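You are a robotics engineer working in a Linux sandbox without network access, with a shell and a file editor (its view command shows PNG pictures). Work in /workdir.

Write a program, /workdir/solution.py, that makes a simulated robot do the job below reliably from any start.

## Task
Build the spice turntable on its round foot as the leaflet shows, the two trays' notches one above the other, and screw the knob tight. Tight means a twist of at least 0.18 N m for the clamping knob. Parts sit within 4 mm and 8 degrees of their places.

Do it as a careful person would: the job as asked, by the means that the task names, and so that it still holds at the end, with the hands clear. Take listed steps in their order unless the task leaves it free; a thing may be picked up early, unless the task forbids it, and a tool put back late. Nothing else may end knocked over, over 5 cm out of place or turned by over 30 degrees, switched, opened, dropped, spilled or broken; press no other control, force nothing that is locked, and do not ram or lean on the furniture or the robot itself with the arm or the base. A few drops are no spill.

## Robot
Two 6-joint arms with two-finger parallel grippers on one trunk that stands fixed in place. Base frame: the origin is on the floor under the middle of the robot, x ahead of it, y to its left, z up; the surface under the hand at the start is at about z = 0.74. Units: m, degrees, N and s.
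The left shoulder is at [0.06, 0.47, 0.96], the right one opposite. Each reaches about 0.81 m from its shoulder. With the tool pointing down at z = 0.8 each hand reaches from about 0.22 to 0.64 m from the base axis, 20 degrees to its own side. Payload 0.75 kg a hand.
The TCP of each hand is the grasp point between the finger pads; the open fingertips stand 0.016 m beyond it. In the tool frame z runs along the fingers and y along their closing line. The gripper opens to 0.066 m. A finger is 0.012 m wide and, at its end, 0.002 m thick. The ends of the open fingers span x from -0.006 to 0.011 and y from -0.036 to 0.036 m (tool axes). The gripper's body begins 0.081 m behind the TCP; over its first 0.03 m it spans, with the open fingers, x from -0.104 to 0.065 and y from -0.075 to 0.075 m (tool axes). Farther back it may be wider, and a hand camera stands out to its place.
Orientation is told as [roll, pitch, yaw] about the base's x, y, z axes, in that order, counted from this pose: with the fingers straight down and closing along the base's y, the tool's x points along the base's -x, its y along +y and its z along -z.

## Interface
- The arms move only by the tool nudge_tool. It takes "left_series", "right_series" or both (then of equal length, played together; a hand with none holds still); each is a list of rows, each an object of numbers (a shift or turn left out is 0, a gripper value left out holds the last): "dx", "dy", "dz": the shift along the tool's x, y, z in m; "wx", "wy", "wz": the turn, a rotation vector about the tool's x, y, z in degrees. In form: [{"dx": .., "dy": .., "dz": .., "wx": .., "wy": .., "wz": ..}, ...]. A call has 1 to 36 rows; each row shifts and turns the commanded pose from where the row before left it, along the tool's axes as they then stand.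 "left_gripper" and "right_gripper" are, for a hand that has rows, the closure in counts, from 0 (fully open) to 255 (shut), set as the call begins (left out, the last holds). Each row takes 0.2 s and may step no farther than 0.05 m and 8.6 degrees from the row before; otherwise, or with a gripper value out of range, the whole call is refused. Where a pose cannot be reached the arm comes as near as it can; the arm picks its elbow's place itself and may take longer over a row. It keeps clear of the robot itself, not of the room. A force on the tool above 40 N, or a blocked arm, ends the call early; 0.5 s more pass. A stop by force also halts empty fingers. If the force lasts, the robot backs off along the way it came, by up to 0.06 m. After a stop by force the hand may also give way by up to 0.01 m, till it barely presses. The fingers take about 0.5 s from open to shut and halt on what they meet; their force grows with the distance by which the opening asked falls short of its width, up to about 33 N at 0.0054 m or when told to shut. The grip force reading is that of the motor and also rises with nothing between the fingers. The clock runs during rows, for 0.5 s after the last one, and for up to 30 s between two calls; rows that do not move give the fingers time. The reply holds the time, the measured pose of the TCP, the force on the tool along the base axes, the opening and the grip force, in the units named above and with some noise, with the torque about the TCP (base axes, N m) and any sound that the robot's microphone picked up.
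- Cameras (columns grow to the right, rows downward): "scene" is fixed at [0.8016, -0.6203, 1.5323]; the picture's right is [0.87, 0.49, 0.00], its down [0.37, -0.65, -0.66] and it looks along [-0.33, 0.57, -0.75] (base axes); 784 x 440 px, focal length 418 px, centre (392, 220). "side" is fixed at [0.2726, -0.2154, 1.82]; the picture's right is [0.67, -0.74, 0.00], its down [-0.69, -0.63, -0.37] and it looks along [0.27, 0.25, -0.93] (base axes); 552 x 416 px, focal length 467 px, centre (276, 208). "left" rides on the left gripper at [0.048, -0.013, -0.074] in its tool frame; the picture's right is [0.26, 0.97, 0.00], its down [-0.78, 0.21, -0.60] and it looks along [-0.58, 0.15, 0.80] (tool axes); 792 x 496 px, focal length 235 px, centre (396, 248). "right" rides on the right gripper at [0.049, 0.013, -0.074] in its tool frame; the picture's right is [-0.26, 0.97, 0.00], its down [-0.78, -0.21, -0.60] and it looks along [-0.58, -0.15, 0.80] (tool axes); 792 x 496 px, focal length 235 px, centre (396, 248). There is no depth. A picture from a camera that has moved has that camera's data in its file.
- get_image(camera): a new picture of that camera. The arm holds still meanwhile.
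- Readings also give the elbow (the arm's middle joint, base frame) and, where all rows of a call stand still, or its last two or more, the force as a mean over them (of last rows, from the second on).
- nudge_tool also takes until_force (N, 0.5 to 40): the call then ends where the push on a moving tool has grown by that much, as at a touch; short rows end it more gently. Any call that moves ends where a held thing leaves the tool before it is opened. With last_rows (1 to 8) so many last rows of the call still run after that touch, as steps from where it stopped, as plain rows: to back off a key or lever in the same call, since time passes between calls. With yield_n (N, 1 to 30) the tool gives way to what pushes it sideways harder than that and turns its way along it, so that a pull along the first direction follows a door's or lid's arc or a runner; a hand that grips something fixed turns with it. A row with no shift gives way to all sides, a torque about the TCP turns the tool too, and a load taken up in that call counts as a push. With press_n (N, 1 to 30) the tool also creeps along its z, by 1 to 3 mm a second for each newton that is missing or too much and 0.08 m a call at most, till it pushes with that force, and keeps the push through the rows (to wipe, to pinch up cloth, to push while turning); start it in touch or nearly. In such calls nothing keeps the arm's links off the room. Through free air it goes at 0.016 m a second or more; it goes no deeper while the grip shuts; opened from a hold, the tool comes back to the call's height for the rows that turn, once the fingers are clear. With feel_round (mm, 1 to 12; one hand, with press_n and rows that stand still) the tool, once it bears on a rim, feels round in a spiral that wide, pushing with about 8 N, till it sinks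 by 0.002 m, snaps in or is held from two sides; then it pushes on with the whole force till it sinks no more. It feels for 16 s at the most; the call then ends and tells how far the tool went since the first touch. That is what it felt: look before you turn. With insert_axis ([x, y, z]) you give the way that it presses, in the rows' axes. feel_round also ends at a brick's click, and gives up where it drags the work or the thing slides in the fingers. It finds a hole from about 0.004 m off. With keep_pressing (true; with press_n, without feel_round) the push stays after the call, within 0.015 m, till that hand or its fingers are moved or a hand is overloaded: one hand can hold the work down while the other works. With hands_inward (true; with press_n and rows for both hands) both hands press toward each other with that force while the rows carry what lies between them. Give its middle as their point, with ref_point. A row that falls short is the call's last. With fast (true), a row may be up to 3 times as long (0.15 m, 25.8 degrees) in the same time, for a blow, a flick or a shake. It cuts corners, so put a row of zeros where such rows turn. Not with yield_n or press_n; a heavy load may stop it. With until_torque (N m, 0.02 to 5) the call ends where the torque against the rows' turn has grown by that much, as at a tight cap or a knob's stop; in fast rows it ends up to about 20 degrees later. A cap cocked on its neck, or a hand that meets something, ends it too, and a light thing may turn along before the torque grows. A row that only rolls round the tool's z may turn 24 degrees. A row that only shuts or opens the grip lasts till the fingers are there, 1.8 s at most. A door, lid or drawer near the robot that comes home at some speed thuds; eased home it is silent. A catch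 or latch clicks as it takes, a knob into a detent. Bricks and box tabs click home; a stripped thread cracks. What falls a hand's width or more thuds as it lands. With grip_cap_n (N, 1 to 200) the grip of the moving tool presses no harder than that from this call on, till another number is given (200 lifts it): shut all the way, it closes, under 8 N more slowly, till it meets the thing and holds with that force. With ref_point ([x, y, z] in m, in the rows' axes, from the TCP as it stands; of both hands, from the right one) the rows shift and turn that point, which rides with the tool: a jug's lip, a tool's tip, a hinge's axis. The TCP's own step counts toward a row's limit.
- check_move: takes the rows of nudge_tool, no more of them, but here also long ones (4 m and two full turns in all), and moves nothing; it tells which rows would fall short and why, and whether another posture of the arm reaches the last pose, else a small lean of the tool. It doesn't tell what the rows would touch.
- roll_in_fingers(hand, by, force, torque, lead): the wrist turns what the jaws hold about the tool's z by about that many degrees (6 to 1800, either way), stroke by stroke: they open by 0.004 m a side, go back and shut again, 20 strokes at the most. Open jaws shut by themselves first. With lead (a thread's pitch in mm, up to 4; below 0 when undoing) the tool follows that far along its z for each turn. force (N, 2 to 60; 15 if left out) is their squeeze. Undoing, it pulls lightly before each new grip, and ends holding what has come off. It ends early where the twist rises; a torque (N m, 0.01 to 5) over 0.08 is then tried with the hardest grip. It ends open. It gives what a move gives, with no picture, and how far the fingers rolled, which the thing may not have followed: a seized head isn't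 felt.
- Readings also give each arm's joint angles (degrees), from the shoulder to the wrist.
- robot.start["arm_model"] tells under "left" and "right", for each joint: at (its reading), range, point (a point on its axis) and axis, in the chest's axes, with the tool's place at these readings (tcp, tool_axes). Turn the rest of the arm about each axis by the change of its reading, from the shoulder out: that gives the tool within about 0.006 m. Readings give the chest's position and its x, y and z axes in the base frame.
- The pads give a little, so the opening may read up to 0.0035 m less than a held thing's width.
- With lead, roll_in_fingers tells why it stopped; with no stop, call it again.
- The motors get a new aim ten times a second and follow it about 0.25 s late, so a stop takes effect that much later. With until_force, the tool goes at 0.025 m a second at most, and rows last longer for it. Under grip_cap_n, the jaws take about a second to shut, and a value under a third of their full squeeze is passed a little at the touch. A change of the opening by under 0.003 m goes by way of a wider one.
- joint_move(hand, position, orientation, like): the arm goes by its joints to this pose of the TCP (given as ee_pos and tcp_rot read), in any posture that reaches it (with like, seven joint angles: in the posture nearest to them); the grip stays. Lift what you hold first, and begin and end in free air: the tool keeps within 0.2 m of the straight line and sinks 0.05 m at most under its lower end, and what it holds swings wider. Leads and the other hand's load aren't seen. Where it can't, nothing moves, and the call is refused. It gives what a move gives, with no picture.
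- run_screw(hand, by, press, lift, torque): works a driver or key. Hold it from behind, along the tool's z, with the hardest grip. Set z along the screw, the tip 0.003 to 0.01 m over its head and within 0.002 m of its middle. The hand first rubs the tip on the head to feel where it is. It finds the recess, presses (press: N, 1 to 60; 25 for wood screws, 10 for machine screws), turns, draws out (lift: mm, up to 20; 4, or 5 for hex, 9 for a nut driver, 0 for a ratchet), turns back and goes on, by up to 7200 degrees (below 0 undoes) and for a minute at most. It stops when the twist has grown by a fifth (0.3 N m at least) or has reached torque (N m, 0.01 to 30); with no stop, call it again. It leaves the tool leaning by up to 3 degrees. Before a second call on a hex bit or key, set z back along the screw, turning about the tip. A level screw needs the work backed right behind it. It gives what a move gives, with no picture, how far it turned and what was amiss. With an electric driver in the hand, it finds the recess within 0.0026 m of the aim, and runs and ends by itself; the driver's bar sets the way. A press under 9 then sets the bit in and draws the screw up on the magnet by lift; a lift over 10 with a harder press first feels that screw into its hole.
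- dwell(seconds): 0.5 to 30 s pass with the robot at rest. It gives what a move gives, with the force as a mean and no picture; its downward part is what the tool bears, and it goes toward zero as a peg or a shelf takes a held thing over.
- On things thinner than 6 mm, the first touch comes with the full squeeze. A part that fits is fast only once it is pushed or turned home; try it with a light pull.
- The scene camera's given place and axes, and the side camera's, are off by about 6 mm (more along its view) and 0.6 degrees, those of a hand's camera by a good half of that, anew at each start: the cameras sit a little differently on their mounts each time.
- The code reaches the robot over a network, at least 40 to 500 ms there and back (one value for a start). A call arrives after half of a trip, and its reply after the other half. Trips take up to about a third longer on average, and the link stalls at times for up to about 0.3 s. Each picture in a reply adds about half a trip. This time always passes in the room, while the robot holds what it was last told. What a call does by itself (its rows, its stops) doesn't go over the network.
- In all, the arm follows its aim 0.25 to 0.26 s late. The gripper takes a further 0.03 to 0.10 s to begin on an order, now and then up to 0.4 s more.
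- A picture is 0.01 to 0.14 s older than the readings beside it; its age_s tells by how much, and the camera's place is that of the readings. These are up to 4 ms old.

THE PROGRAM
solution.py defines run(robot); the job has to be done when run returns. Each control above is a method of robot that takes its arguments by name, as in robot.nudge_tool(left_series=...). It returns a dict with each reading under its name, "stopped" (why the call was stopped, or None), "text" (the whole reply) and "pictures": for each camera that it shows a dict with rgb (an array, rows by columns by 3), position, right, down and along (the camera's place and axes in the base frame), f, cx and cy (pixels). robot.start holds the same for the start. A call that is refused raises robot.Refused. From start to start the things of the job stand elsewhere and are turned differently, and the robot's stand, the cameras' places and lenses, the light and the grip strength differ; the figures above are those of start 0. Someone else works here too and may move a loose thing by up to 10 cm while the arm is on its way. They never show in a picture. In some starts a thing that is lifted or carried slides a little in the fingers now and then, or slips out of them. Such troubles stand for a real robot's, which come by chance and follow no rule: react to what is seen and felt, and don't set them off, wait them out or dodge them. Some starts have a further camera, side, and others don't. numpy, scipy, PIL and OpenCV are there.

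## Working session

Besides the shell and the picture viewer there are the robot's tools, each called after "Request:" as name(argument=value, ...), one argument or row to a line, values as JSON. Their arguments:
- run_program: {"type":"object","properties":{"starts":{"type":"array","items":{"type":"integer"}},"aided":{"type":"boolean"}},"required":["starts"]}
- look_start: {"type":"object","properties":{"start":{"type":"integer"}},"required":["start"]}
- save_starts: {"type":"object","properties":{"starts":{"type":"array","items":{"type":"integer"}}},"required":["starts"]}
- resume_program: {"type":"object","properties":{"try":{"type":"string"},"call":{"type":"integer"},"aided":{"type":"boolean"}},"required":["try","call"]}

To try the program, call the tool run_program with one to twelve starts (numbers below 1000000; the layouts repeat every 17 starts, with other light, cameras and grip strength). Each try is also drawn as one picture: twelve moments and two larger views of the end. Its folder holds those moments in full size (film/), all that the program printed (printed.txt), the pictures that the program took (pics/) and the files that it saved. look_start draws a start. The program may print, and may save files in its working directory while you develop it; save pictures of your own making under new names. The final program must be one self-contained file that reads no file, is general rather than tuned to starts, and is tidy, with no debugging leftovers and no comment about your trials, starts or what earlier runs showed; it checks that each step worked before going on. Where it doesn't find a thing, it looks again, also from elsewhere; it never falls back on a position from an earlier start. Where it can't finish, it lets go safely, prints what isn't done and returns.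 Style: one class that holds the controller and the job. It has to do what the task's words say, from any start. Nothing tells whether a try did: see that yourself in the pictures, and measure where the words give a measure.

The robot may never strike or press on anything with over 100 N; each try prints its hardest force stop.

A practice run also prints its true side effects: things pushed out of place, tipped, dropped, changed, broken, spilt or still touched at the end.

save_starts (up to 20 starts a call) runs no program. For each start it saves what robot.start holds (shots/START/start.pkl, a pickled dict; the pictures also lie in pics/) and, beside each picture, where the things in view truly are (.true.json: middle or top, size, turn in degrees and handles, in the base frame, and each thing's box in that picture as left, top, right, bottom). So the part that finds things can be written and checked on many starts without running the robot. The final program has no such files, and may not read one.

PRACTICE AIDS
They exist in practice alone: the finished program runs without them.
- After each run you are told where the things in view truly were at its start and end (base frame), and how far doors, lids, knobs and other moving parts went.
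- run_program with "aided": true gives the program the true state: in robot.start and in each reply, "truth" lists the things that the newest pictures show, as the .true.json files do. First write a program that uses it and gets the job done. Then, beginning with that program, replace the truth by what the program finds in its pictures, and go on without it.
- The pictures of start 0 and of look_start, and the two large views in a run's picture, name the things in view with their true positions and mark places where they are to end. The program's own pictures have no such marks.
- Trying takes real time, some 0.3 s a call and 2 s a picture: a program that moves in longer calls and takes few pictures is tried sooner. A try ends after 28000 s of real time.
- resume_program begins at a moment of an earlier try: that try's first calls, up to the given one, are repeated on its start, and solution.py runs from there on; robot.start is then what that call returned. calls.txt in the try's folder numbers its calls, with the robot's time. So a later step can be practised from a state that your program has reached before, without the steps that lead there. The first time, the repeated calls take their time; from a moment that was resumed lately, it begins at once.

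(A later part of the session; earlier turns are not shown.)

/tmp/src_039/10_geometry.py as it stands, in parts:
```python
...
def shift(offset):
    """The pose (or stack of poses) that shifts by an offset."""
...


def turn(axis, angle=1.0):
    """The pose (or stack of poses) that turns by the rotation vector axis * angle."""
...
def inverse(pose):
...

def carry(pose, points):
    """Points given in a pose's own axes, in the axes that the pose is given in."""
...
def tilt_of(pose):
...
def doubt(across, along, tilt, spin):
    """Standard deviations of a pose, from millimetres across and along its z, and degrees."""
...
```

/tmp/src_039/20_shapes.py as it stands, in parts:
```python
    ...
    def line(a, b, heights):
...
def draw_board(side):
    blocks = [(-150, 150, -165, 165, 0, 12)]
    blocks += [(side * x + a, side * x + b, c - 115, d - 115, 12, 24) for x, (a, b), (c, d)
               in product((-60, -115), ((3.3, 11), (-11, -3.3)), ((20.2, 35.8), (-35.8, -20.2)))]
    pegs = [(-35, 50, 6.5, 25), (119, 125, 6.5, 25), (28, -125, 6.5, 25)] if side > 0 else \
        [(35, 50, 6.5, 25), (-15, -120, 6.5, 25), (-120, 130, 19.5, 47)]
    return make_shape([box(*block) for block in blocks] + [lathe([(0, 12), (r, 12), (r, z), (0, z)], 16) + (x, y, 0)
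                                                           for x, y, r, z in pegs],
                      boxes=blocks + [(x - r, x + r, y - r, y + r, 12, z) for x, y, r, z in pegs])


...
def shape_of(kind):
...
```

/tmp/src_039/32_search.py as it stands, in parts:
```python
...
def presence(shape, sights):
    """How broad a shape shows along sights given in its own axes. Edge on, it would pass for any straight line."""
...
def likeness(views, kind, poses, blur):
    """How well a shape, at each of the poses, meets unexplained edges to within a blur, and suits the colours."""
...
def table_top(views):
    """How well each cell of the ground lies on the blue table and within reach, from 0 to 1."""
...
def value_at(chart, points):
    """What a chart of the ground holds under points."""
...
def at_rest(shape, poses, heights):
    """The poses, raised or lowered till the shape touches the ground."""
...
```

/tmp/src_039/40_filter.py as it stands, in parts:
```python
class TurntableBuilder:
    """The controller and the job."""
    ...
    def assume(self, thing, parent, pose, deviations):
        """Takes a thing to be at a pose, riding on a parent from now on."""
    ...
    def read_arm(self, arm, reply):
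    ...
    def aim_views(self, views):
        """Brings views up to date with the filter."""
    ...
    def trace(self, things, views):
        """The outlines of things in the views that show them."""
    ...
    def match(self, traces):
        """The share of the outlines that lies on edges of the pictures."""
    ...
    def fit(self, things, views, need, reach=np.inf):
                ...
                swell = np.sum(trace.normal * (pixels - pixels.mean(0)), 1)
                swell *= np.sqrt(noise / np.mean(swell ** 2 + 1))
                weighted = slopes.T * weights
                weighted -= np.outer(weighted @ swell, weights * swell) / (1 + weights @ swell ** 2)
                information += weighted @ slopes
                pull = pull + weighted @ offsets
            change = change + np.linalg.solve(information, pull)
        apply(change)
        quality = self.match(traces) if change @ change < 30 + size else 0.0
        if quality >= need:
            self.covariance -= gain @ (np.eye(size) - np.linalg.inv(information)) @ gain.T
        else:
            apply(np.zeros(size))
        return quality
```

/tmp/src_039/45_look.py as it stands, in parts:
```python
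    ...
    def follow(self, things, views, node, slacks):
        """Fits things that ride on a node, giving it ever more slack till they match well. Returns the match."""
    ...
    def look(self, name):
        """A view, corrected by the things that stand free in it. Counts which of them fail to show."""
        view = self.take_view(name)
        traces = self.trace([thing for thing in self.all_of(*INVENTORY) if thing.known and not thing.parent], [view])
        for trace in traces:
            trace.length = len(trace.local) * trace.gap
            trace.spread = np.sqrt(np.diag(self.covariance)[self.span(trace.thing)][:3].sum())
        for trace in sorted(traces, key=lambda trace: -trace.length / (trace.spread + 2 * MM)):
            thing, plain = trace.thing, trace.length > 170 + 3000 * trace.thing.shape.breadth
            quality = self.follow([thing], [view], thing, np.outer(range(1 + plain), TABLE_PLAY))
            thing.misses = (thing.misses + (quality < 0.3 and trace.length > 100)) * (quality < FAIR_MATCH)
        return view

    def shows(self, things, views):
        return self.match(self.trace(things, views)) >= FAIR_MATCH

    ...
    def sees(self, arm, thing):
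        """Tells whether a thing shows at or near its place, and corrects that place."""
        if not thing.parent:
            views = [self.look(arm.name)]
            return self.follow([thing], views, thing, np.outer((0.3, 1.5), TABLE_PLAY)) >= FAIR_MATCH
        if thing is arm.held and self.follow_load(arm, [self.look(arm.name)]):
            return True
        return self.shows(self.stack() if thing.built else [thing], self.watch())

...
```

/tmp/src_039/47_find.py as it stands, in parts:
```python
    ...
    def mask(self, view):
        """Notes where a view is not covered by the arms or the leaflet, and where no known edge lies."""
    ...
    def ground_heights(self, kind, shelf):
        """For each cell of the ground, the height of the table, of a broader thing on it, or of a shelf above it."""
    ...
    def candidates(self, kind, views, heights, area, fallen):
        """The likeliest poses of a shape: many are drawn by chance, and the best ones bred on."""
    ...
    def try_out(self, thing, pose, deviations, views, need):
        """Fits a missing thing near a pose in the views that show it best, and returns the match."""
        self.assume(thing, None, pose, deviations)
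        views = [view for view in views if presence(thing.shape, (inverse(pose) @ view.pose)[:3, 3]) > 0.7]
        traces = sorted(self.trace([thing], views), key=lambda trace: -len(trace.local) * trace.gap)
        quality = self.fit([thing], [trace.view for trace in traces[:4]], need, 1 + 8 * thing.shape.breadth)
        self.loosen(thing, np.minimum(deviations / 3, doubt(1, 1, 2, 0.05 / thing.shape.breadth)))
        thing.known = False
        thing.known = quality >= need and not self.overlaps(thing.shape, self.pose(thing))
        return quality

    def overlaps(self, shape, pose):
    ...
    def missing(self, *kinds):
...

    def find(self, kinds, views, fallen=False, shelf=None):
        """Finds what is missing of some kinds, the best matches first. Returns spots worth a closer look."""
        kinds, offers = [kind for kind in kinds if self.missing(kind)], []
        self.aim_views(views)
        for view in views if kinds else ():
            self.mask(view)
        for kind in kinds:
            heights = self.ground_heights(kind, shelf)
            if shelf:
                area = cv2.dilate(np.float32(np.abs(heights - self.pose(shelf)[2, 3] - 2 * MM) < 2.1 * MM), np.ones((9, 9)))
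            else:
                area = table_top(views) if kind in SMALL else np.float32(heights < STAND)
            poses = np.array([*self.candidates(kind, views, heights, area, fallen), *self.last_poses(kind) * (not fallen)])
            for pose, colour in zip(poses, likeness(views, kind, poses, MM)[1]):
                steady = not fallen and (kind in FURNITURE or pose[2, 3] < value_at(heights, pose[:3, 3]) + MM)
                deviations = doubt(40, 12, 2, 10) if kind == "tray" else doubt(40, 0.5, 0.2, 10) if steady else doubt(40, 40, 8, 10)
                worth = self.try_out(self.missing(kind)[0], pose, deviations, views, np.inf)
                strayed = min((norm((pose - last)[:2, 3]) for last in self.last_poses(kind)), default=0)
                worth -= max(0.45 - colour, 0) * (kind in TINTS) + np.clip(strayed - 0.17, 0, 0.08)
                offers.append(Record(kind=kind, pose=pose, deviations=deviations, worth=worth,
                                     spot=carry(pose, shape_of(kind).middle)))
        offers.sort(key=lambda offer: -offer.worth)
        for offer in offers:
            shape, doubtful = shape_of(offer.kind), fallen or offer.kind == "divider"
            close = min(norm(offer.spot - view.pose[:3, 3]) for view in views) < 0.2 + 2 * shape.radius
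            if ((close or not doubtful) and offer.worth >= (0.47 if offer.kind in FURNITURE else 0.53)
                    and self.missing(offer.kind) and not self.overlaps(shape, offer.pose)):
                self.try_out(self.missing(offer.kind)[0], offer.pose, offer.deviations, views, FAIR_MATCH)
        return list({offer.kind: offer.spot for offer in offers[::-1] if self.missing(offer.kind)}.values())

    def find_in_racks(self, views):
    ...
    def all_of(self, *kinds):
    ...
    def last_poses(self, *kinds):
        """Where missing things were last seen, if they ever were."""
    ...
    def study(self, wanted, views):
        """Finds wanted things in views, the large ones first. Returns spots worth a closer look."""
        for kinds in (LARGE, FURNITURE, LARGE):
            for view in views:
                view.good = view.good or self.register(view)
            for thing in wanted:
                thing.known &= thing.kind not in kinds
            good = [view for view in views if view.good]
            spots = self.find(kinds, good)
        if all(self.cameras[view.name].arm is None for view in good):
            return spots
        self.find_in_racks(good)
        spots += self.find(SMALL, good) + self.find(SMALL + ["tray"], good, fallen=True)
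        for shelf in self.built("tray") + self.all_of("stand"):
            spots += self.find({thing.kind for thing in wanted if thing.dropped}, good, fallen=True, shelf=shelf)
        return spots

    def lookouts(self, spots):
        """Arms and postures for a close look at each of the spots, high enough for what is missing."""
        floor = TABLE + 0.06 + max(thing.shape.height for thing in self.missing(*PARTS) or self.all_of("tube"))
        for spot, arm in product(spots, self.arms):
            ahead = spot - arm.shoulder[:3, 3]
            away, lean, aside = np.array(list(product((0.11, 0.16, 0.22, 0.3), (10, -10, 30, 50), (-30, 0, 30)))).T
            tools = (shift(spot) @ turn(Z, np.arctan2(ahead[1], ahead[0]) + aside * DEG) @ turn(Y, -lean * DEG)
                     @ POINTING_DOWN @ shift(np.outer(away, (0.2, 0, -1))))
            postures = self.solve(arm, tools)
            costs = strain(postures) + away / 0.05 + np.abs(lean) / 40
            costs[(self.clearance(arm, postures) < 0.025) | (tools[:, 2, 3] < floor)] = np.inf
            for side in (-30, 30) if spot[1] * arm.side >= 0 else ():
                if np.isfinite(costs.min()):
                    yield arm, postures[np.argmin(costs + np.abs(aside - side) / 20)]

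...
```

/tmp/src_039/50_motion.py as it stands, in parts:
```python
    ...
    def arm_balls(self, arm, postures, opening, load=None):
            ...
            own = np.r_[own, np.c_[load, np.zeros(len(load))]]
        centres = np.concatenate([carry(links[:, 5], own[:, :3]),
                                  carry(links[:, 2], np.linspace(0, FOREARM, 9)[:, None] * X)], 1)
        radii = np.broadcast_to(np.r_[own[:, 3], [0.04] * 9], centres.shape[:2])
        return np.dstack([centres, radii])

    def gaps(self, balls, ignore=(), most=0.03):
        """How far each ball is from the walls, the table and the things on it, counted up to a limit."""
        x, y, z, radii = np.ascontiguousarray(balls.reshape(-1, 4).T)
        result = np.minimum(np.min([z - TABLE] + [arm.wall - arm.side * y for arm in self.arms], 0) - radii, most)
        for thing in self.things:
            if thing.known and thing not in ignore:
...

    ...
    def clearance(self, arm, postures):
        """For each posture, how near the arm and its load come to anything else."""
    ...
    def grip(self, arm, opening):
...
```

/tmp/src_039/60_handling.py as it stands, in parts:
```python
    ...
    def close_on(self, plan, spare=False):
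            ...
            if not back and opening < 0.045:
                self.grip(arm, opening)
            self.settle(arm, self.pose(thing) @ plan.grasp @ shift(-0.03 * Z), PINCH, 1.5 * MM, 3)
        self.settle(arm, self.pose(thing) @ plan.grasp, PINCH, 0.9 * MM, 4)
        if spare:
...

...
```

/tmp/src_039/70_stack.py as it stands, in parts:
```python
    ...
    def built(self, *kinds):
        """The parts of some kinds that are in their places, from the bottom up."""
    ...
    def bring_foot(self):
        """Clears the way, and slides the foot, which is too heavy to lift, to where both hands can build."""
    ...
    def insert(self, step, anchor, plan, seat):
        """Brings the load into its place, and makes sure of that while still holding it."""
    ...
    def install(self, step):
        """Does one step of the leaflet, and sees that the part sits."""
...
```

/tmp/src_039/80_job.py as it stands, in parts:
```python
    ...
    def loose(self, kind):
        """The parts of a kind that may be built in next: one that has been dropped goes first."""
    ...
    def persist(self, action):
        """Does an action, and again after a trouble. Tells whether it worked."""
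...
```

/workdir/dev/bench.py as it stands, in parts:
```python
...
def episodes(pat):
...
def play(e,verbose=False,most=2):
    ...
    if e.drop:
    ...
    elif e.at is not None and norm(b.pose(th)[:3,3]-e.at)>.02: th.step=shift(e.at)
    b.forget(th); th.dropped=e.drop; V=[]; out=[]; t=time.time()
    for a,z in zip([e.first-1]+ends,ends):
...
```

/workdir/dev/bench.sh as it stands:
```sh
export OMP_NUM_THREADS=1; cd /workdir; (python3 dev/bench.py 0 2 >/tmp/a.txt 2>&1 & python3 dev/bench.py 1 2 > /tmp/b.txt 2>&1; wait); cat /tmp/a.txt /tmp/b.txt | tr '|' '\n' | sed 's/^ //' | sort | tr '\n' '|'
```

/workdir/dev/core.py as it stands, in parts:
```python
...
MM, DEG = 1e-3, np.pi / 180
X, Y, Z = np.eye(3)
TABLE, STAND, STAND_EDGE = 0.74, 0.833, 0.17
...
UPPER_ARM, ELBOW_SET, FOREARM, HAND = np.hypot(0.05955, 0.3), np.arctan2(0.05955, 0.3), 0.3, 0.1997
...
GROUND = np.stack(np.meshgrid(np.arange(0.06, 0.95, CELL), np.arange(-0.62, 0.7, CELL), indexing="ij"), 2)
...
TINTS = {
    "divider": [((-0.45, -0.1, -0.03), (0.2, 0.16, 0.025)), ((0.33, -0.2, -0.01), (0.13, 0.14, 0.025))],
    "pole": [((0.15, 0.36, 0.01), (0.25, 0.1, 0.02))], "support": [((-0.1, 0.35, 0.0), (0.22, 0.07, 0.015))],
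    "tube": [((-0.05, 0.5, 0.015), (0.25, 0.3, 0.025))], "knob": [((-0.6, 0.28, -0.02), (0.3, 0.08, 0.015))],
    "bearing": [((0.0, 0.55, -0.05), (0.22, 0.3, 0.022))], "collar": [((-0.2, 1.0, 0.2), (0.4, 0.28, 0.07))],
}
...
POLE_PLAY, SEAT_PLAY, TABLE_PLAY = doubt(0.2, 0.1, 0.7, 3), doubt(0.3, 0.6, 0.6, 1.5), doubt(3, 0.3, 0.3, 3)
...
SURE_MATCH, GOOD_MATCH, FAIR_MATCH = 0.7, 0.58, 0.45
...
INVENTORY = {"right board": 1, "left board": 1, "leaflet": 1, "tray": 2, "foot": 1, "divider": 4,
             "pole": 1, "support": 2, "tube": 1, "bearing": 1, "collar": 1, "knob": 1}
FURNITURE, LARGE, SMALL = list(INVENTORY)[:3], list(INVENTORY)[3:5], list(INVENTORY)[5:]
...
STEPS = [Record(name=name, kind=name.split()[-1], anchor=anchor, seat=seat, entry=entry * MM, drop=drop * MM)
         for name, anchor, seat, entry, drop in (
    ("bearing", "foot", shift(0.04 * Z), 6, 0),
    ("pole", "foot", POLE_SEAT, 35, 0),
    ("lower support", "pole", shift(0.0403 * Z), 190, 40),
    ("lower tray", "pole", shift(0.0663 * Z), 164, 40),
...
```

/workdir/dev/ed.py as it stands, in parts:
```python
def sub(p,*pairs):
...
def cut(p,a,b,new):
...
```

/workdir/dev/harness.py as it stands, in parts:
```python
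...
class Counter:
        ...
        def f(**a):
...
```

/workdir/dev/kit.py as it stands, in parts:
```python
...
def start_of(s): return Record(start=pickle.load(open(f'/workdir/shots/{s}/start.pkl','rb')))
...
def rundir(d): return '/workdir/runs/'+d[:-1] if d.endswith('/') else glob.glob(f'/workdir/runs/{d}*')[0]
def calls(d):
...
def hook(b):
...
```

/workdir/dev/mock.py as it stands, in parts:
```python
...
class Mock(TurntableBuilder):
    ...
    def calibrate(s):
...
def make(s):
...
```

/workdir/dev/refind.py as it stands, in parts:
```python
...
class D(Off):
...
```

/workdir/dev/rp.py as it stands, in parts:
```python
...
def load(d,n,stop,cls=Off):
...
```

View /workdir/v/m.jpg

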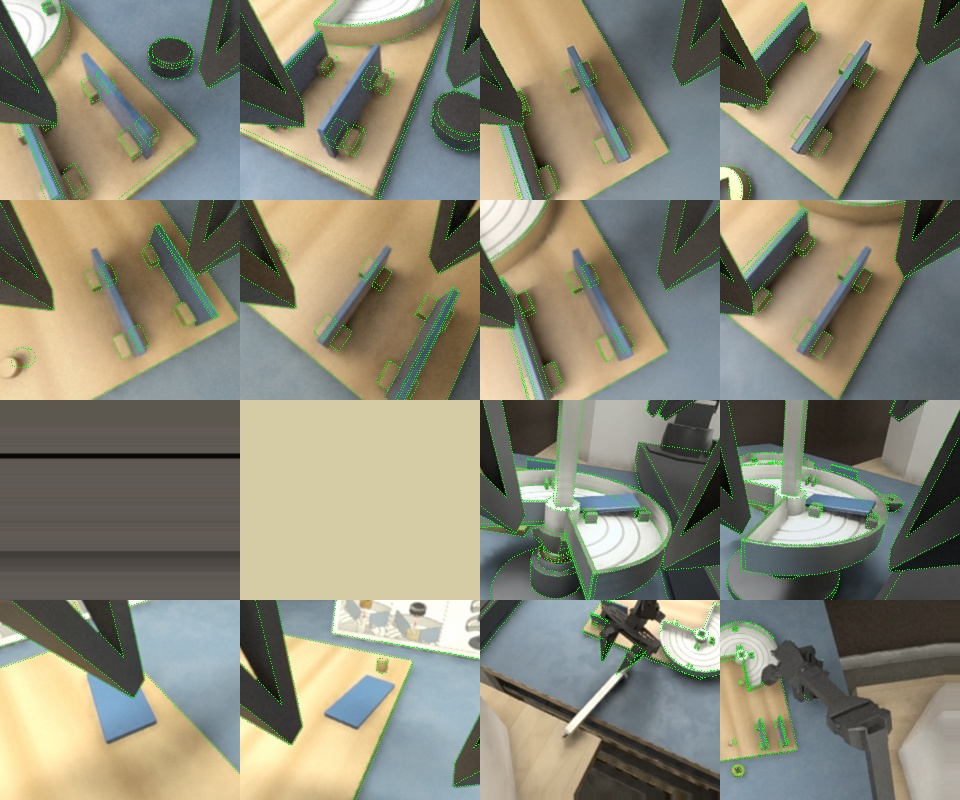

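```bash
cd /workdir && export OMP_NUM_THREADS=1; python3 - <<'E'
import sys; sys.path.insert(0,'dev')
from ed import *
cut('src/47_find.py','    def find(self','        offers.sort(','''    def offers(self, kind, views, fallen, shelf, near):
        """Poses at which a missing thing may be, each with its worth."""
        heights, lasts, shape = self.ground_heights(kind, shelf), self.last_poses(kind), shape_of(kind)
        if shelf:
            area = cv2.dilate(np.float32(np.abs(heights - self.pose(shelf)[2, 3] - 2 * MM) < 2.1 * MM), np.ones((9, 9)))
        elif near:
            area = np.float32(norm(GROUND - near.spot[:2], axis=2) < near.radius) * (heights < STAND)
        else:
            area = table_top(views) if kind in SMALL else np.float32(heights < STAND)
        poses = self.candidates(kind, views, heights, area, fallen)
        if lasts and not fallen:
            poses = np.r_[poses, lasts, at_rest(shape, np.array(lasts), heights)]
        for pose, colour in zip(poses, likeness(views, kind, poses, MM)[1]):
            flat = tilt_of(pose) < 0.5 * DEG and pose[2, 3] < value_at(heights, pose[:3, 3]) + MM
            steady = kind in FURNITURE or flat and not fallen
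            deviations = doubt(40, *((12, 2) if kind == "tray" else (0.5, 0.2) if steady else (40, 8)), 10)
            worth = self.try_out(self.missing(kind)[0], pose, deviations, views, np.inf)
            strayed = min((norm((pose - last)[:2, 3]) for last in lasts), default=0.1)
            worth -= max(0.45 - colour, 0) * (kind in TINTS) / (1 + (strayed < 0.01)) + np.clip(strayed - 0.17, 0, 0.08)
            yield Record(kind=kind, pose=pose, deviations=deviations, worth=worth, spot=carry(pose, shape.middle))

    def find(self, kinds, views, fallen=False, shelf=None, near=None):
        """Finds what is missing of some kinds, the best matches first. Returns the best of the other offers."""
        kinds = [kind for kind in kinds if self.missing(kind)]
        self.aim_views(views)
        for view in views if kinds else ():
            self.mask(view)
        offers = [offer for kind in kinds for offer in self.offers(kind, views, fallen, shelf, near)]
''')
sub('src/47_find.py','return list({offer.kind: offer.spot for offer','return list({offer.kind: offer for offer',
'''            spots = self.find(kinds, good)
        if all(self.cameras[view.name].arm is None for view in good):
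            return spots
        self.find_in_racks(good)
        spots += self.find(SMALL, good) + self.find(SMALL + ["tray"], good, fallen=True)
        for shelf in self.built("tray") + self.all_of("stand"):
            spots += self.find({thing.kind for thing in wanted if thing.dropped}, good, fallen=True, shelf=shelf)
        return spots
''','''            hints = self.find(kinds, good)
        if any(self.cameras[view.name].arm for view in good):
            self.find_in_racks(good)
            hints += self.find(SMALL, good)
            places = [Record(kind=hint.kind, spot=hint.spot, radius=0.04) for hint in hints if hint.kind in SMALL]
            places += [Record(kind=kind, spot=pose[:3, 3], radius=0.15) for kind in SMALL for pose in self.last_poses(kind)]
            hints += self.find(SMALL + ["tray"], good, fallen=True)
            for place in places:
                hints += self.find([place.kind], good, fallen=True, near=place)
            for shelf in self.built("tray") + self.all_of("stand"):
                hints += self.find({thing.kind for thing in wanted if thing.dropped}, good, fallen=True, shelf=shelf)
        spots = []
        for hint in sorted(hints, key=lambda hint: -hint.worth):
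            if self.missing(hint.kind) and all(norm(hint.spot - spot) > 0.04 for spot in spots):
                spots.append(hint.spot)
        return spots
''',
'(10, -10, 30, 50), (-30, 0, 30)','(20, 0, -20, 40), range(-50, 51, 25)','np.abs(lean) / 40','np.abs(lean - 20) / 40','for side in (-30, 30) if','for side in (-50, 50) if')
sub('src/45_look.py','''        traces = self.trace([thing for thing in self.all_of(*INVENTORY) if thing.known and not thing.parent], [view])
''','''        things = [thing for thing in self.all_of(*INVENTORY) if thing.known and not thing.parent]
        traces = self.trace([thing for thing in things if thing.kind != "divider" or self.faces(thing, view)], [view])
''','''    def shows(self''','''    def faces(self, thing, view):
        """Tells whether a thing shows broadly enough in a view to be told from a straight line."""
        return presence(thing.shape, (inverse(self.pose(thing)) @ view.pose)[:3, 3]) > 0.7

    def shows(self''',
'''            views = [self.look(arm.name)]
            return self.follow([thing], views, thing, np.outer((0.3, 1.5), TABLE_PLAY)) >= FAIR_MATCH
''','''            slacks = [0.3 * TABLE_PLAY, 1.5 * TABLE_PLAY, doubt(3, 1.5, 4, 4)]
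            return self.follow([thing], [self.look(arm.name)], thing, slacks) >= FAIR_MATCH
''')
sub('src/47_find.py','''        views = [view for view in views if presence(thing.shape, (inverse(pose) @ view.pose)[:3, 3]) > 0.7]
''','''        views = [view for view in views if self.faces(thing, view)]
''')
sub('src/20_shapes.py','(28, -125, 6.5, 25)','(24.5, -125, 6.5, 25)')
sub('src/50_motion.py','''        centres = np.concatenate([carry(links[:, 5], own[:, :3]),
                                  carry(links[:, 2], np.linspace(0, FOREARM, 9)[:, None] * X)], 1)
        radii = np.broadcast_to(np.r_[own[:, 3], [0.04] * 9], centres.shape[:2])
''','''        centres = np.concatenate([carry(links[:, 5], own[:, :3]), carry(links[:, 1], 0.3 * Z[None]),
                                  carry(links[:, 2], np.linspace(0, FOREARM, 9)[:, None] * X)], 1)
        radii = np.broadcast_to(np.r_[own[:, 3], 0.05, [0.04] * 9], centres.shape[:2])
''','''"""How far each ball is from the walls, the table and the things on it, counted up to a limit."""''',
'''"""How far each ball is from the walls, the arms' bases, the table and the things, counted up to a limit."""''',
'''        result = np.minimum(np.min([z - TABLE] + [arm.wall - arm.side * y for arm in self.arms], 0) - radii, most)
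''','''        bases = np.maximum(np.hypot(x - 0.06, np.abs(y) - 0.47) - 0.06, z - 1.08)
        result = np.minimum(np.min([z - TABLE, bases] + [arm.wall - arm.side * y for arm in self.arms], 0) - radii, most)
''')
E
./build.sh; bash dev/bench.sh; python3 - <<'E'
import sys; sys.path.insert(0,'/workdir/dev')
from kit import *
b=TurntableBuilder(start_of(0)); C=calls('039_start61/')
for n,i in ((230,1),(234,0),(270,0),(276,0),(282,0),(196,0),(198,0),(222,0),(228,1)):
    a=b.arms[i]; b.read_arm(a,C[n-1][3]); print(n,b.clearance(a,a.joints[None])*1e3,end=' ')
E
```

```text
033 22 177 pole  MISS e2t106T105 5s |033 22 417 tube  hint MISS 14s |033 22 506 tube  MISS MISS 15s |033 22 595 tube  MISS MISS 17s |033 22 684 tube  MISS MISS 16s |033 34 270 divi  MISS 5s |033 34 548 knob  e5T0 1s |034 35 167 bear  e1T0 1s |034 35 519 divi drop e2t67T71 2s |034 35 594 divi  MISS hint 14s |034 41 422 divi drop e3T0 1s |034 41 435 divi  MISS 4s |035 38 148 pole drop e4t93T92 3s |035 38 337 divi drop e3t180T0 1s |035 38 580 divi drop MISS e5t93T92 22s |035 39 165 pole  hint 5s |035 39 288 divi  MISS 4s |035 39 318 divi  MISS MISS 14s |035 39 465 divi  MISS MISS 14s |035 39 517 divi  MISS MISS 14s |035 46 502 knob  e11t10T10 1s |035 50 105 pole  MISS e1t94T94 7s |035 50 481 coll  e2T0 1s |037 36 129 bear drop e1T0 1s |037 36 348 tube drop e3t90T88 2s |037 37 440 divi drop hint 6s |039 53 203 divi  MISS e4T0 4s |039 57 127 divi  hint e4T0 7s |039 57 228 divi  hint hint 13s |039 59 365 divi drop MISS e4T0 8s |039 61 152 supp drop e4t63T62 2s |039 61 192 supp  e4t63T63 2s |039 61 236 supp  e4t63T62 2s |039 62 437 divi  e4T7 4s |039 66 480 coll drop e4T0 1s |230 [-5.18] 234 [5.31] 270 [-41.44] 276 [7.57] 282 [-1.52] 196 [30.] 198 [26.22] 222 [28.07] 228 [30.] 
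```

```bash
cd /workdir && export OMP_NUM_THREADS=1; python3 dev/bench.py 037_start37 440 1 | grep -v "0\.[0-3][0-9]* False"; echo; python3 dev/bench.py 035_start39 165 1| grep -v "0\.[0-3][0-9]* False"; echo; python3 dev/bench.py 039_start57 228 2| grep -v "0\.[0-3][0-9]* False"; echo;  python3 dev/bench.py 039_start62 437 1; echo; grep -h "###" runs/035_start39/out.txt | cut -c1-90 | head -7;  grep -h "###" runs/033_start22/out.txt | cut -c1-90 | head -4; python3 dev/tr.py 033_start22 tube 410 440 | tail -2
```

```text
  divider [0.53 0.2  0.76] 8 -> 8 0.56 False [0.   0.21]
  divider [0.63 0.23 0.76] 90 -> 90 0.85 False [0.25 0.46]
  divider [0.63 0.23 0.76] 90 -> 87 0.85 False [0.26 0.45]
  divider [0.63 0.23 0.76] 92 -> 92 0.85 False [0.26 0.47]
  divider [0.63 0.23 0.76] 92 -> 87 0.85 False [0.26 0.47]
  divider [ 0.36 -0.14  0.76] 26 -> 26 0.47 False [0.07 0.26]
  divider [ 0.37 -0.14  0.76] 26 -> 26 0.46 False [0.07 0.29]
  divider [ 0.18 -0.07  0.76] 176 -> 176 0.58 False [0.05 0.48]
037 37 440 divi drop hint 6s | 

  pole [ 0.38 -0.46  0.76] 89 -> 89 0.6 False [0.27 0.57]
035 39 165 pole  hint 5s | 

  divider [0.44 0.4  0.77] 8 -> 8 0.67 False [0.05 0.45]
  divider [0.44 0.4  0.77] 8 -> 8 0.73 False [0.05 0.46]
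  divider [ 0.74 -0.44  0.76] 22 -> 22 0.45 False [0.11 0.59]
  divider [0.44 0.4  0.77] 20 -> 20 0.62 False [0.09 0.36]
  divider [0.42 0.4  0.77] 20 -> 20 0.72 False [0.07 0.32]
  divider [0.44 0.39 0.77] 32 -> 32 0.71 False [0.1  0.16]
  divider [0.43 0.4  0.77] 0 -> 0 0.6 False [0.1  0.37]
  divider [0.43 0.41 0.78] 62 -> 62 0.4 False [0.07 0.21]
  divider [0.43 0.41 0.78] 62 -> 62 0.48 False [0.07 0.21]
  divider [0.43 0.39 0.77] 32 -> 32 0.68 False [0.11 0.13]
  divider [ 0.74 -0.44  0.76] 21 -> 21 0.43 False [0.09 0.53]
  divider [0.44 0.39 0.77] 23 -> 23 0.66 False [0.12 0.19]
  divider [0.44 0.39 0.77] 23 -> 23 0.66 False [0.12 0.19]
039 57 228 divi  hint hint 13s | 

  divider [ 0.4  -0.1   0.76] 0 -> 0 0.34 False [0.09 0.52]
  divider [0.32 0.63 0.76] 0 -> 0 0.19 False [0.07 0.42]
  divider [0.48 0.46 0.77] 13 -> 13 0.75 False [0.04 0.32]
  divider [0.48 0.46 0.77] 13 -> 13 0.75 False [0.04 0.32]
  divider [ 0.4  -0.1   0.77] 53 -> 53 0.45 False [0.13 0.54]
  divider [0.48 0.47 0.78] 27 -> 27 0.75 False [0.07 0.4 ]
  divider [0.48 0.49 0.76] 97 -> 97 0.8 False [0.04 0.37]
  divider [0.48 0.49 0.76] 97 -> 97 0.21 False [0.04 0.37]
  divider [0.48 0.47 0.78] 27 -> 8 0.48 False [0.07 0.4 ]
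  divider [0.47 0.46 0.77] 25 -> 25 0.75 False [0.07 0.28]
  divider [0.51 0.52 0.76] 92 -> 92 0.26 False [0.04 0.57]
  divider [0.47 0.46 0.77] 25 -> 8 0.69 True [0.07 0.27]
039 62 437 divi  e4T7 4s | 
[129 232s] ### TROUBLE the pole has not gone in ['install', 'insert', 'ease_in', 'check_de
[139 241s] ### TROUBLE the pole is not seen over the stack ['install', 'insert', 'ease_in'
[152 262s] ### TROUBLE the right arm's move was cut short: stopped in row 2 (right hand): 
[164 274s] ### TROUBLE the right arm's move was cut short: stopped in row 2 (right hand): 
[287 480s] ### TROUBLE the first divider is not seen in its place ['install']
[317 542s] ### TROUBLE the divider is not where it was ['install', 'prepare', 'put_aside',
[464 979s] ### TROUBLE the divider is not where it was ['install', 'pick', 'take_hold', 'c
[173 344s] ### TROUBLE the pole is not seen in its place ['install']
[409 753s] ### TROUBLE the tube is not seen in its place ['install']
[498 992s] ### TROUBLE no tube is found ['install', 'prepare', 'loose']
[587 1252s] ### TROUBLE no tube is found ['install', 'prepare', 'loose']
410 756 tube[310 97 846]y157t90
```

```bash
cd /workdir && export OMP_NUM_THREADS=1; python3 - <<'E'
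import sys; sys.path.insert(0,'dev')
from ed import *
sub('src/40_filter.py','''        quality = self.match(traces) if change @ change < 30 + size else 0.0
''','''        quality = self.match(traces) if change @ change < 30 + size else 0.0
        for thing in things:
            thing.fitted = self.pose(thing)
''')
sub('src/47_find.py','''            worth = self.try_out(self.missing(kind)[0], pose, deviations, views, np.inf)
''','''            worth = self.try_out(thing, pose, deviations, views, np.inf)
            pose = thing.fitted if worth >= FAIR_MATCH else pose
            colour = max(colour, *likeness(views, kind, pose[None], MM)[1])
''','''        heights, lasts, shape = self.ground_heights(kind, shelf), self.last_poses(kind), shape_of(kind)
''','''        heights, lasts, thing = self.ground_heights(kind, shelf), self.last_poses(kind), self.missing(kind)[0]
''','at_rest(shape, np.array(lasts)','at_rest(thing.shape, np.array(lasts)','worth=worth, spot=carry(pose, shape.middle))','worth=worth, spot=carry(pose, thing.shape.middle))',
'for thing in wanted if thing.dropped}','for thing in wanted if thing.tried}')
sub('dev/bench.py','th.dropped=e.drop;','th.dropped=e.drop; th.tried=[np.eye(4)]*(e.at is not None);')
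E
./build.sh; bash dev/bench.sh; echo; bash dev/det.sh | cut -c1-250
```

```text
033 22 177 pole  MISS e2t106T104 5s |033 22 417 tube  hint e5t90T91 18s |033 22 506 tube  MISS hint 18s |033 22 595 tube  hint hint 18s |033 22 684 tube  hint hint 18s |033 34 270 divi  MISS 4s |033 34 548 knob  e6T0 1s |034 35 167 bear  e1T0 1s |034 35 519 divi drop e2t67T71 2s |034 35 594 divi  MISS e4T1 18s |034 41 422 divi drop e3T0 1s |034 41 435 divi  MISS 6s |035 38 148 pole drop e4t93T92 2s |035 38 337 divi drop e3t180T0 1s |035 38 580 divi drop MISS hint 23s |035 39 165 pole  hint 5s |035 39 288 divi  e7t90T89 6s |035 39 318 divi  hint e6t89T88 18s |035 39 465 divi  hint e5t90T89 17s |035 39 517 divi  e7t89T92 6s |035 46 502 knob  e11t10T10 1s |035 50 105 pole  MISS e1t94T94 8s |035 50 481 coll  e2T0 1s |037 36 129 bear drop e1T0 1s |037 36 348 tube drop e3t90T88 2s |037 37 440 divi drop hint 6s |039 53 203 divi  MISS e4T0 4s |039 57 127 divi  hint e4T0 8s |039 57 228 divi  hint MISS 16s |039 59 365 divi drop MISS e3T0 8s |039 61 152 supp drop e4t63T62 2s |039 61 192 supp  e4t63T63 2s |039 61 236 supp  e4t63T62 2s |039 62 437 divi  e6T1 3s |039 66 480 coll drop e4T0 1s |
== 0  first [] 2
   111111111 righ:6/0 left:5/0 tray:5/0 tray:4/0 foot:5/6 pole:5/0 supp:5/0 supp:5/-1 tube:5/2 bear:5/-7 coll:5/2 knob:5/-1 20 s
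== 1  first [] 3
   1111111111 righ:7/0 left:10/0 tray:10/0 tray:8/-1 foot:8/3 pole:8/-1 supp:8/0 supp:8/0 tube:9/0 bear:8/-7 coll:8/-1 knob:12/-2T21 21 s
== 2  first [] 2
   111111111 righ:2/0 left:3/0 tray:3/1 tray:3/1 foot:3/-6 pole:MISSING supp:2/1 supp:2/1 tube:2/-1 bear:MISSING coll:2/1 knob:2/6 28 s
== 5  first ['tray'] 3
   1111111111 righ:6/0 left:6/1 tray:7/0 tray:6/1 foot:6/7 pole:6/1 supp:5/1 supp:4/0 tube:6/0 bear:6/-6 coll:4/-1 knob:4/-4 20 s
== 7  first [] 3
   1111111111 righ:5/0 left:6/0 tray:6/0 tray:6/1T7 foot:5/2 pole:5/1 supp:5/0 supp:5/0 tube:6/0 bear:5/3 coll:5/1 knob:5/-4 20 s
== 9  first ['tray'] 3
   1111111111 righ:2/0 left:2/0 tray:2/0 tray:2/0 foot:2/-2 pole:2/0 supp:1/0 supp:MISSING tube:2/-1 bear:2/-2 coll:3/-1 knob:2/-4 24 s
== 11  first [] 3
   1111111111 righ:5/0 left:5/0 tray:6/0 tray:5/0 foot:5/-2 pole:5/1 supp:4/1 supp:4/0 tube:MISSING bear:3/0 coll:3/1 knob:4/-7 28 s
== 12  first [] 2
   111111111 righ:8/1 left:10/1 tray:10/0 tray:8/1 foot:9/3 pole:7/0 supp:8/0 supp:6/0 tube:11/-1 bear:7/-6 coll:6/0 knob:9/3T17 19 s
== 14  first ['left board'] 2
   111111100 righ:9/0 left:10/-1 tray:9/-1 tray:9/0 foot:10/-4 pole:9/2 supp:10/-1 supp:MISSING tube:9/0 bear:9/-3 coll:9/5 knob:MISSING 25 s
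== 15  first [] 3
   1111111111 righ:2/0 left:2/0 tray:1/0 tray:2/0 foot:1/5 pole:1/1 supp:1/0 supp:MISSING tube:0/0 bear:1/-5 coll:3/-1 knob:2/-7 24 s
== 16  first ['tray'] 2
   111111111 righ:7/0 left:5/0 tray:5/0 tray:7/1 foot:5/4 pole:8/-2T94 supp:3/0 supp:6/0 tube:5/1 bear:3/6T13 coll:6/-1 knob:3/5 21 s
== 27  first [] 3
   1111111111 righ:5/0 left:6/0 tray:7/0 tray:5/0 foot:5/0 pole:5/9 supp:5/0 supp:6/0 tube:MISSING bear:6/-2 coll:5/0 knob:5/1 25 s
```

```bash
cd /workdir && export OMP_NUM_THREADS=1; python3 dev/bench.py 039_start57 228 2| grep -v "0\.[0-3][0-9]* False"; echo;  python3 dev/bench.py 033_start22 595 2| grep -v "0\.[0-3][0-9]* False"; echo; python3 - <<'E'
import sys; sys.path.insert(0,'/workdir/dev')
from rp import *
for d in ('039_start57/','039_start62/','039_start53/'):
  for n in sorted(int(f.split('ck')[-1][:-4]) for f in glob.glob(rundir(d)+'/ck*'))[1:6:2]:
    b=load(d,n,None); print(d,n,*[(carry(b.pose(t),t.shape.middle)*1e3).round().astype(int).tolist()+[round(tilt_of(b.pose(t))/DEG)] for t in b.all_of('divider')])
E
grep -h "study" runs/039_start57/out.txt runs/039_start62/out.txt runs/039_start53/out.txt| grep righ | cut -c1-260
```

```text
  divider [0.44 0.4  0.77] 8 -> 8 0.67 False [0.05 0.45]
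  divider [0.44 0.4  0.77] 8 -> 8 0.73 False [0.05 0.46]
  divider [ 0.74 -0.44  0.76] 22 -> 22 0.45 False [0.11 0.59]
  divider [0.44 0.4  0.77] 20 -> 20 0.73 False [0.09 0.35]
  divider [0.44 0.39 0.77] 6 -> 14 0.7 False [0.05 0.48]
  divider [0.43 0.39 0.77] 30 -> 30 0.71 False [0.09 0.16]
  divider [ 0.19 -0.43  0.76] 8 -> 8 0.61 False [0.1  0.44]
  divider [0.43 0.4  0.77] 0 -> 0 0.61 False [0.1  0.37]
  divider [ 0.21 -0.42  0.76] 0 -> 0 0.7 False [0.1  0.52]
  divider [ 0.74 -0.44  0.76] 21 -> 21 0.4 False [0.09 0.52]
  divider [ 0.18 -0.43  0.76] 1 -> 1 0.44 False [0.15 0.47]
  divider [ 0.41 -0.09  0.77] 15 -> 15 0.41 False [0.07 0.43]
  divider [ 0.19 -0.49  0.76] 8 -> 8 0.48 False [0.16 0.42]
039 57 228 divi  hint MISS 19s | 

  tube [0.67 0.25 0.77] 98 -> 98 0.4 False [0.05 0.69]
  tube [0.31 0.09 0.85] 89 -> 89 0.64 False [0.05 0.6 ]
  tube [0.31 0.1  0.85] 81 -> 81 0.65 False [0.11 0.71]
  tube [0.33 0.09 0.85] 85 -> 85 0.49 False [0.09 0.67]
033 22 595 tube  hint hint 18s | 

039_start57/ 65 [480, -280, 771, 0] [483, -338, 770, 3] [435, 397, 770, 3] [431, 452, 770, 2]
039_start57/ 126 [480, -280, 771, 1] [482, -338, 771, 4] [437, 397, 771, 6] [433, 452, 769, 3]
039_start57/ 221 [478, -281, 772, 1] [479, -337, 768, 1] [437, 396, 772, 8] [432, 451, 769, 5]
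039_start62/ 150 [480, -283, 771, 0] [480, -336, 770, 1] [478, 409, 772, 1] [478, 462, 770, 4]
039_start62/ 215 [481, -282, 771, 1] [481, -337, 770, 1] [479, 409, 772, 0] [479, 465, 769, 8]
039_start62/ 270 [480, -283, 771, 1] [480, -337, 770, 1] [478, 409, 772, 1] [478, 464, 769, 9]
039_start53/ 97 [533, -331, 770, 1] [533, -385, 771, 2] [534, 362, 771, 0] [533, 415, 770, 2]
039_start53/ 172 [531, -329, 770, 1] [536, -397, 773, 2] [533, 363, 771, 2] [532, 414, 770, 1]
039_start53/ 254 [532, -330, 769, 1] [532, -386, 771, 0] [532, 363, 771, 2] [531, 413, 770, 1]
[8 10s] ## study 11 righ:e4 left:e2 leaf: tray:e4 tray:e4 foot:e3 divi:MISSING divi:MISSING divi:MISSING divi:MISSING pole:MISSING supp:MISSING supp:MISSING tube:MISSING bear:MISSING coll:MISSING knob:MISSING
[26 42s] ## study 111111111111 righ:e6 left:e4 leaf: tray:e7 tray:e4 foot:e5 divi:e5 divi:e5 divi:e5T2 divi:e4 pole:e6 supp:e6 supp:e6 tube:e5 bear:e4 coll:e6 knob:MISSING
[36 88s] ## study 111111111111111111 righ:e5 left:e4 leaf: tray:e6 tray:e4 foot:e4 divi:e5 divi:e4 divi:e4T2 divi:e4 pole:e5 supp:e5 supp:e5 tube:e4 bear:e4 coll:e5 knob:e6
[8 9s] ## study 11 righ:e3 left:e2 leaf: tray:e1 tray:e4 foot:e3 divi:MISSING divi:MISSING divi:MISSING divi:MISSING pole:MISSING supp:MISSING supp:MISSING tube:MISSING bear:MISSING coll:MISSING knob:MISSING
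[26 40s] ## study 111111111111 righ:e3 left:e3 leaf: tray:e4 tray:e3 foot:e3 divi:e2 divi:e2 divi:e3 divi:e4T3 pole:e3 supp:e3 supp:e2 tube:MISSING bear:e2 coll:e2 knob:e2
[36 81s] ## study 111111111111111111 righ: left:e3 leaf:e23 tray:e3 tray:e3 foot:e3 divi:e2 divi:e2 divi:e3 divi:e3T3 pole:e3 supp:e2 supp:e3 tube:e3t90T89 bear:e2 coll:e2 knob:e3
[8 11s] ## study 11 righ:e5 left:e6 leaf: tray:e5 tray:e5 foot:e6 divi:MISSING divi:MISSING divi:MISSING divi:MISSING pole:MISSING supp:MISSING supp:MISSING tube:MISSING bear:MISSING coll:MISSING knob:MISSING
[26 49s] ## study 111111111111 righ:e4 left:e3 leaf: tray:e1 tray:e4 foot:e3 divi:e3 divi:e4 divi:e3 divi:e4T2 pole:MISSING supp:e4 supp:e2 tube:e3 bear:MISSING coll:e3 knob:e4
[44 110s] ## study 1111111111111111111111 righ:e4 left:e4 leaf: tray:e2 tray:e4 foot:e3 divi:e3 divi:e3 divi:e3 divi:e5T2 pole:e3 supp:e4 supp:e2 tube:e3 bear:e4t17T16 coll:e3 knob:e3
```

```bash
cd /workdir && export OMP_NUM_THREADS=1; cat > /tmp/c.py <<'E'
import sys; sys.path.insert(0,'/workdir/dev')
from bench import *
def offers(s,kind,views,*a):
    for o in TurntableBuilder.offers(s,kind,views,*a):
        if o.worth>.4: print(o.spot,round(tilt_of(o.pose)/DEG),round(o.worth,2),'overlap',s.overlaps(shape_of(kind),o.pose),'dist',round(min(norm(o.spot-v.pose[:3,3]) for v in views),2),np.ravel(likeness(views,kind,o.pose[None],MM)))
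        yield o
D.offers=offers
for pat,f in (('039_start57',228),('033_start22',595)): play(next(e for e in episodes(pat) if e.first==f),False,2); print()
E
python3 /tmp/c.py
```

```text
[0.44 0.4  0.76] 13 0.67 overlap True dist 0.17 [0.05 0.2 ]
[0.44 0.4  0.76] 14 0.73 overlap True dist 0.17 [0.05 0.22]
[0.44 0.39 0.77] 6 0.65 overlap False dist 0.17 [0.05 0.48]
[0.44 0.39 0.77] 14 0.63 overlap True dist 0.17 [0.07 0.3 ]
[ 0.18 -0.43  0.77] 9 0.52 overlap False dist 0.85 [0.07 0.31]
[0.44 0.4  0.77] 0 0.45 overlap False dist 0.16 [0.09 0.34]
[ 0.18 -0.41  0.76] 0 0.7 overlap False dist 0.37 [0.12 0.45]
039 57 228 divi  hint MISS 19s | 
[0.32 0.1  0.84] 78 0.56 overlap False dist 0.39 [0.04 0.46]
[0.31 0.1  0.85] 90 0.57 overlap False dist 0.27 [0.09 0.68]
[0.32 0.1  0.85] 98 0.41 overlap False dist 0.26 [0.06 0.48]
033 22 595 tube  hint hint 26s | 
```

```bash
cd /workdir && ls -t dev/*.py | head -20 | tr '\n' ' '; grep -l "at_rest" dev/*.py /tmp/*.py | tr '\n' ' '; cat $(grep -l "at_rest" $(ls -t dev/*.py /tmp/*.py) | grep -v core | head -1)
```

```text
dev/core.py dev/bench.py dev/refind.py dev/rp.py dev/launch.py dev/harness.py dev/mock.py dev/kit.py dev/rel.py dev/ed.py dev/mock2.py dev/fric.py dev/dist.py dev/tr.py dev/f2.py dev/f6.py dev/f5.py dev/f4.py dev/f3.py dev/f1.py dev/core.py 
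```

```bash
cd /workdir && cat dev/mock2.py
```

```text
from mock import *
for kind,R,z,xy in (('divider',turn(X,np.pi/2),.0025,(.4,.2)),('divider',turn(Z,1.2)@turn(X,-np.pi/2),.0025,(.42,-.2)),('knob',turn(X,np.pi),.024,(.4,.2)),('support',turn(X,np.pi),.026,(.4,-.2))):
    b=make(8); b.calibrate(); t=b.all_of(kind)[0]
    for o in b.all_of(*SMALL,'foot'): o.known=False
    b.assume(t,None,shift((*xy,TABLE+z))@R,np.zeros(6)); t0=time.time()
    try: r=b.plan_nudge(t); print(r.cost,(b.pose(t)@r.ends)[:,:3,3],(b.pose(t)@r.ends)[0,:3,2],round(time.time()-t0,1)); r=b.hand_over(b.plan_hand_over(t)); print(r,b.pose(t)[:3,3],[np.round(a.joints/DEG) for a in b.arms if a.held],round(time.time()-t0,1),'s')
    except RuntimeError as e: print('ERR',e)
```

```bash
cd /workdir && export OMP_NUM_THREADS=1; python3 - <<'E'
import sys; sys.path.insert(0,'dev')
from ed import *
sub('src/47_find.py','''            yield Record(kind=kind, pose=pose, deviations=deviations, worth=worth, spot=carry(pose, thing.shape.middle))
''','''            spot = carry(pose, thing.shape.middle)
            close = any(norm(spot - view.pose[:3, 3]) < 0.2 + 2 * thing.shape.radius for view in views if self.faces(thing, view))
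            sure = worth >= (0.47 if kind in FURNITURE else 0.53) and (close or not (fallen or kind == "divider"))
            yield Record(kind=kind, pose=pose, deviations=deviations, worth=worth, spot=spot, sure=sure)
''')
cut('src/47_find.py','            shape, doubtful =','                self.try_out(self.missing(offer.kind)','''            if offer.sure and self.missing(offer.kind) and not self.overlaps(shape_of(offer.kind), offer.pose):
''')
sub('src/50_motion.py','''        bases = np.maximum(np.hypot(x - 0.06, np.abs(y) - 0.47) - 0.06, z - 1.08)
        result = np.minimum(np.min([z - TABLE, bases] + [arm.wall - arm.side * y for arm in self.arms], 0) - radii, most)
''','''        body = np.maximum([np.hypot(x - 0.06, np.abs(y) - 0.47) - 0.06, x - STAND_EDGE - 0.013], [z - 1.08, z - STAND - 3 * MM])
        result = np.minimum(np.min([z - TABLE, *body] + [arm.wall - arm.side * y for arm in self.arms], 0) - radii, most)
''',"the arms' bases, the table","the robot's body, the table")
sub('src/60_handling.py','''            self.grip(arm, opening)
            raise RuntimeError(f"the fingers missed''','''            self.grip(arm, opening)
            thing.misses += 3
            raise RuntimeError(f"the fingers missed''')
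E
./build.sh; cat > dev/fall.py <<'E'
# python3 dev/fall.py SEED N layout... : mock recoveries of parts lying anywhere
from mock import *
import io,contextlib
TILTS={'bearing':[0,90],'pole':[93],'support':[0,63,63,180],'tube':[90],'collar':[0,90],'knob':[0,180,60,90],'divider':[90]}
class Fall(Mock):
    def nudge(s,p):
        t=p.thing; P=s.pose(t); d=((P@p.ends[1])-(P@p.ends[0]))[:3,3]*(1,1,0); super().nudge(p); c=shift(carry(P,t.shape.middle)); R=s.random.uniform(-.6,.6); H=s.ground_heights(t.kind,None); Q=P
        for f in np.linspace(0,s.random.uniform(.4,.8),9):
            N=at_rest(t.shape,(shift(f*d)@c@turn(Z,R*f)@inverse(c)@P)[None],H)[0]
            if N[2,3]>Q[2,3]+.002 or s.gaps(np.pad(carry(N,t.shape.points),((0,0),(0,1)))+(.013,0,.002,0)).min()<0: break
            Q=N
        s.assume(t,None,Q,np.zeros(6))
    def note_trouble(s,e):
        print('TROUBLE',e,end=' '); s.tr=getattr(s,'tr',0)+1
        if s.tr>1 or 'no way' in str(e): raise KeyError
if __name__=='__main__':
  rng=np.random.default_rng(int(sys.argv[1])); good=total=0; lo,hi=eval(os.environ.get('XR','.19,.7'))
  for L in map(int,sys.argv[3:]):
    b=make(L); b.__class__=Fall; snaps=[]
    with contextlib.redirect_stdout(io.StringIO()):
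        b.calibrate(); b.bring_foot()
        for st in STEPS:
            r,b.robot=b.robot,None; snaps.append((st,pickle.dumps(b.__dict__))); b.robot=r; b.install(st)
    for i in range(int(sys.argv[2])):
        st,sn=snaps[rng.integers(len(snaps))]
        if st.kind not in TILTS: continue
        b=Fall.__new__(Fall); b.__dict__.update(pickle.loads(sn)); b.robot=r; hook(b)
        for t in b.things: t.shape=shape_of(t.kind)
        t=b.loose(st.kind)[0]; t.known=False; H=b.ground_heights(t.kind,None); tilt=rng.choice(TILTS[t.kind])
        while True:
            xy=rng.uniform((lo,-.5),(hi,.5)); yaw=rng.uniform(0,360)
            P=at_rest(t.shape,(shift((*xy,0))@turn(Z,yaw*DEG)@turn(X,tilt*DEG)@turn(Z,45*DEG*(t.kind=='support'))@shift(-t.shape.middle))[None],H)[0]; pts=carry(P,t.shape.points)
            if np.ptp(value_at(H,pts))==0 and b.gaps(np.pad(pts,((0,0),(0,1)))+(.013,0,.002,0)).min()>0 and b.gaps(np.pad(pts,((0,0),(0,1)))[pts[:,0]>.19]+(0,0,.002,0)).min(initial=1)>0: break
        if 'ONLY' in os.environ and f'{L}/{i}' not in os.environ['ONLY'].split(): continue
        b.assume(t,None,P,np.zeros(6)); t.dropped=True; o=io.StringIO(); t0=time.time()
        with contextlib.redirect_stdout(o):
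            try: ok=b.persist(partial(b.install,st))
            except KeyError: ok=False
        good+=ok; total+=1
        if not ok or 'TROUB' in o.getvalue() or 'ONLY' in os.environ: print(f'{L}/{i}','ok' if ok else 'FAIL',st.name,tilt,round(yaw),carry(P,t.shape.middle),'->',carry(b.pose(t),t.shape.middle),' '.join(l for l in o.getvalue().split('\n') if 'noway' not in l)[:170],f'{time.time()-t0:.0f}s',flush=True)
  print(good,'of',total)
E
(timeout 560 python3 dev/fall.py 1 22 6 8 > /tmp/f1.txt 2>&1 & XR=.19,.26 timeout 560 python3 dev/fall.py 2 16 10 > /tmp/f2.txt 2>&1; wait); cat /tmp/f1.txt /tmp/f2.txt | sed 's/TROUBLE there is no way to take the [a-z ]*/NOWAY /; s/  */ /g'
```

```text
6/3 FAIL fourth divider 90 42 [0.68 0.02 0.74] -> [0.68 0.02 0.74] NOWAY 1s
8/12 FAIL knob 0 134 [ 0.2 -0.05 0.75] -> [ 0.2 -0.05 0.75] NOWAY 48s
8/19 FAIL second divider 90 69 [ 0.21 -0.33 0.74] -> [ 0.21 -0.33 0.74] NOWAY 2s
37 of 40
10/10 FAIL second divider 90 270 [0.23 0.44 0.74] -> [0.23 0.44 0.74] NOWAY 2s
10/11 FAIL bearing 90 200 [0.21 0.19 0.76] -> [0.21 0.19 0.76] NOWAY 1s
10/15 FAIL collar 90 223 [ 0.2 -0.25 0.76] -> [ 0.2 -0.25 0.76] NOWAY 11s
11 of 14
```

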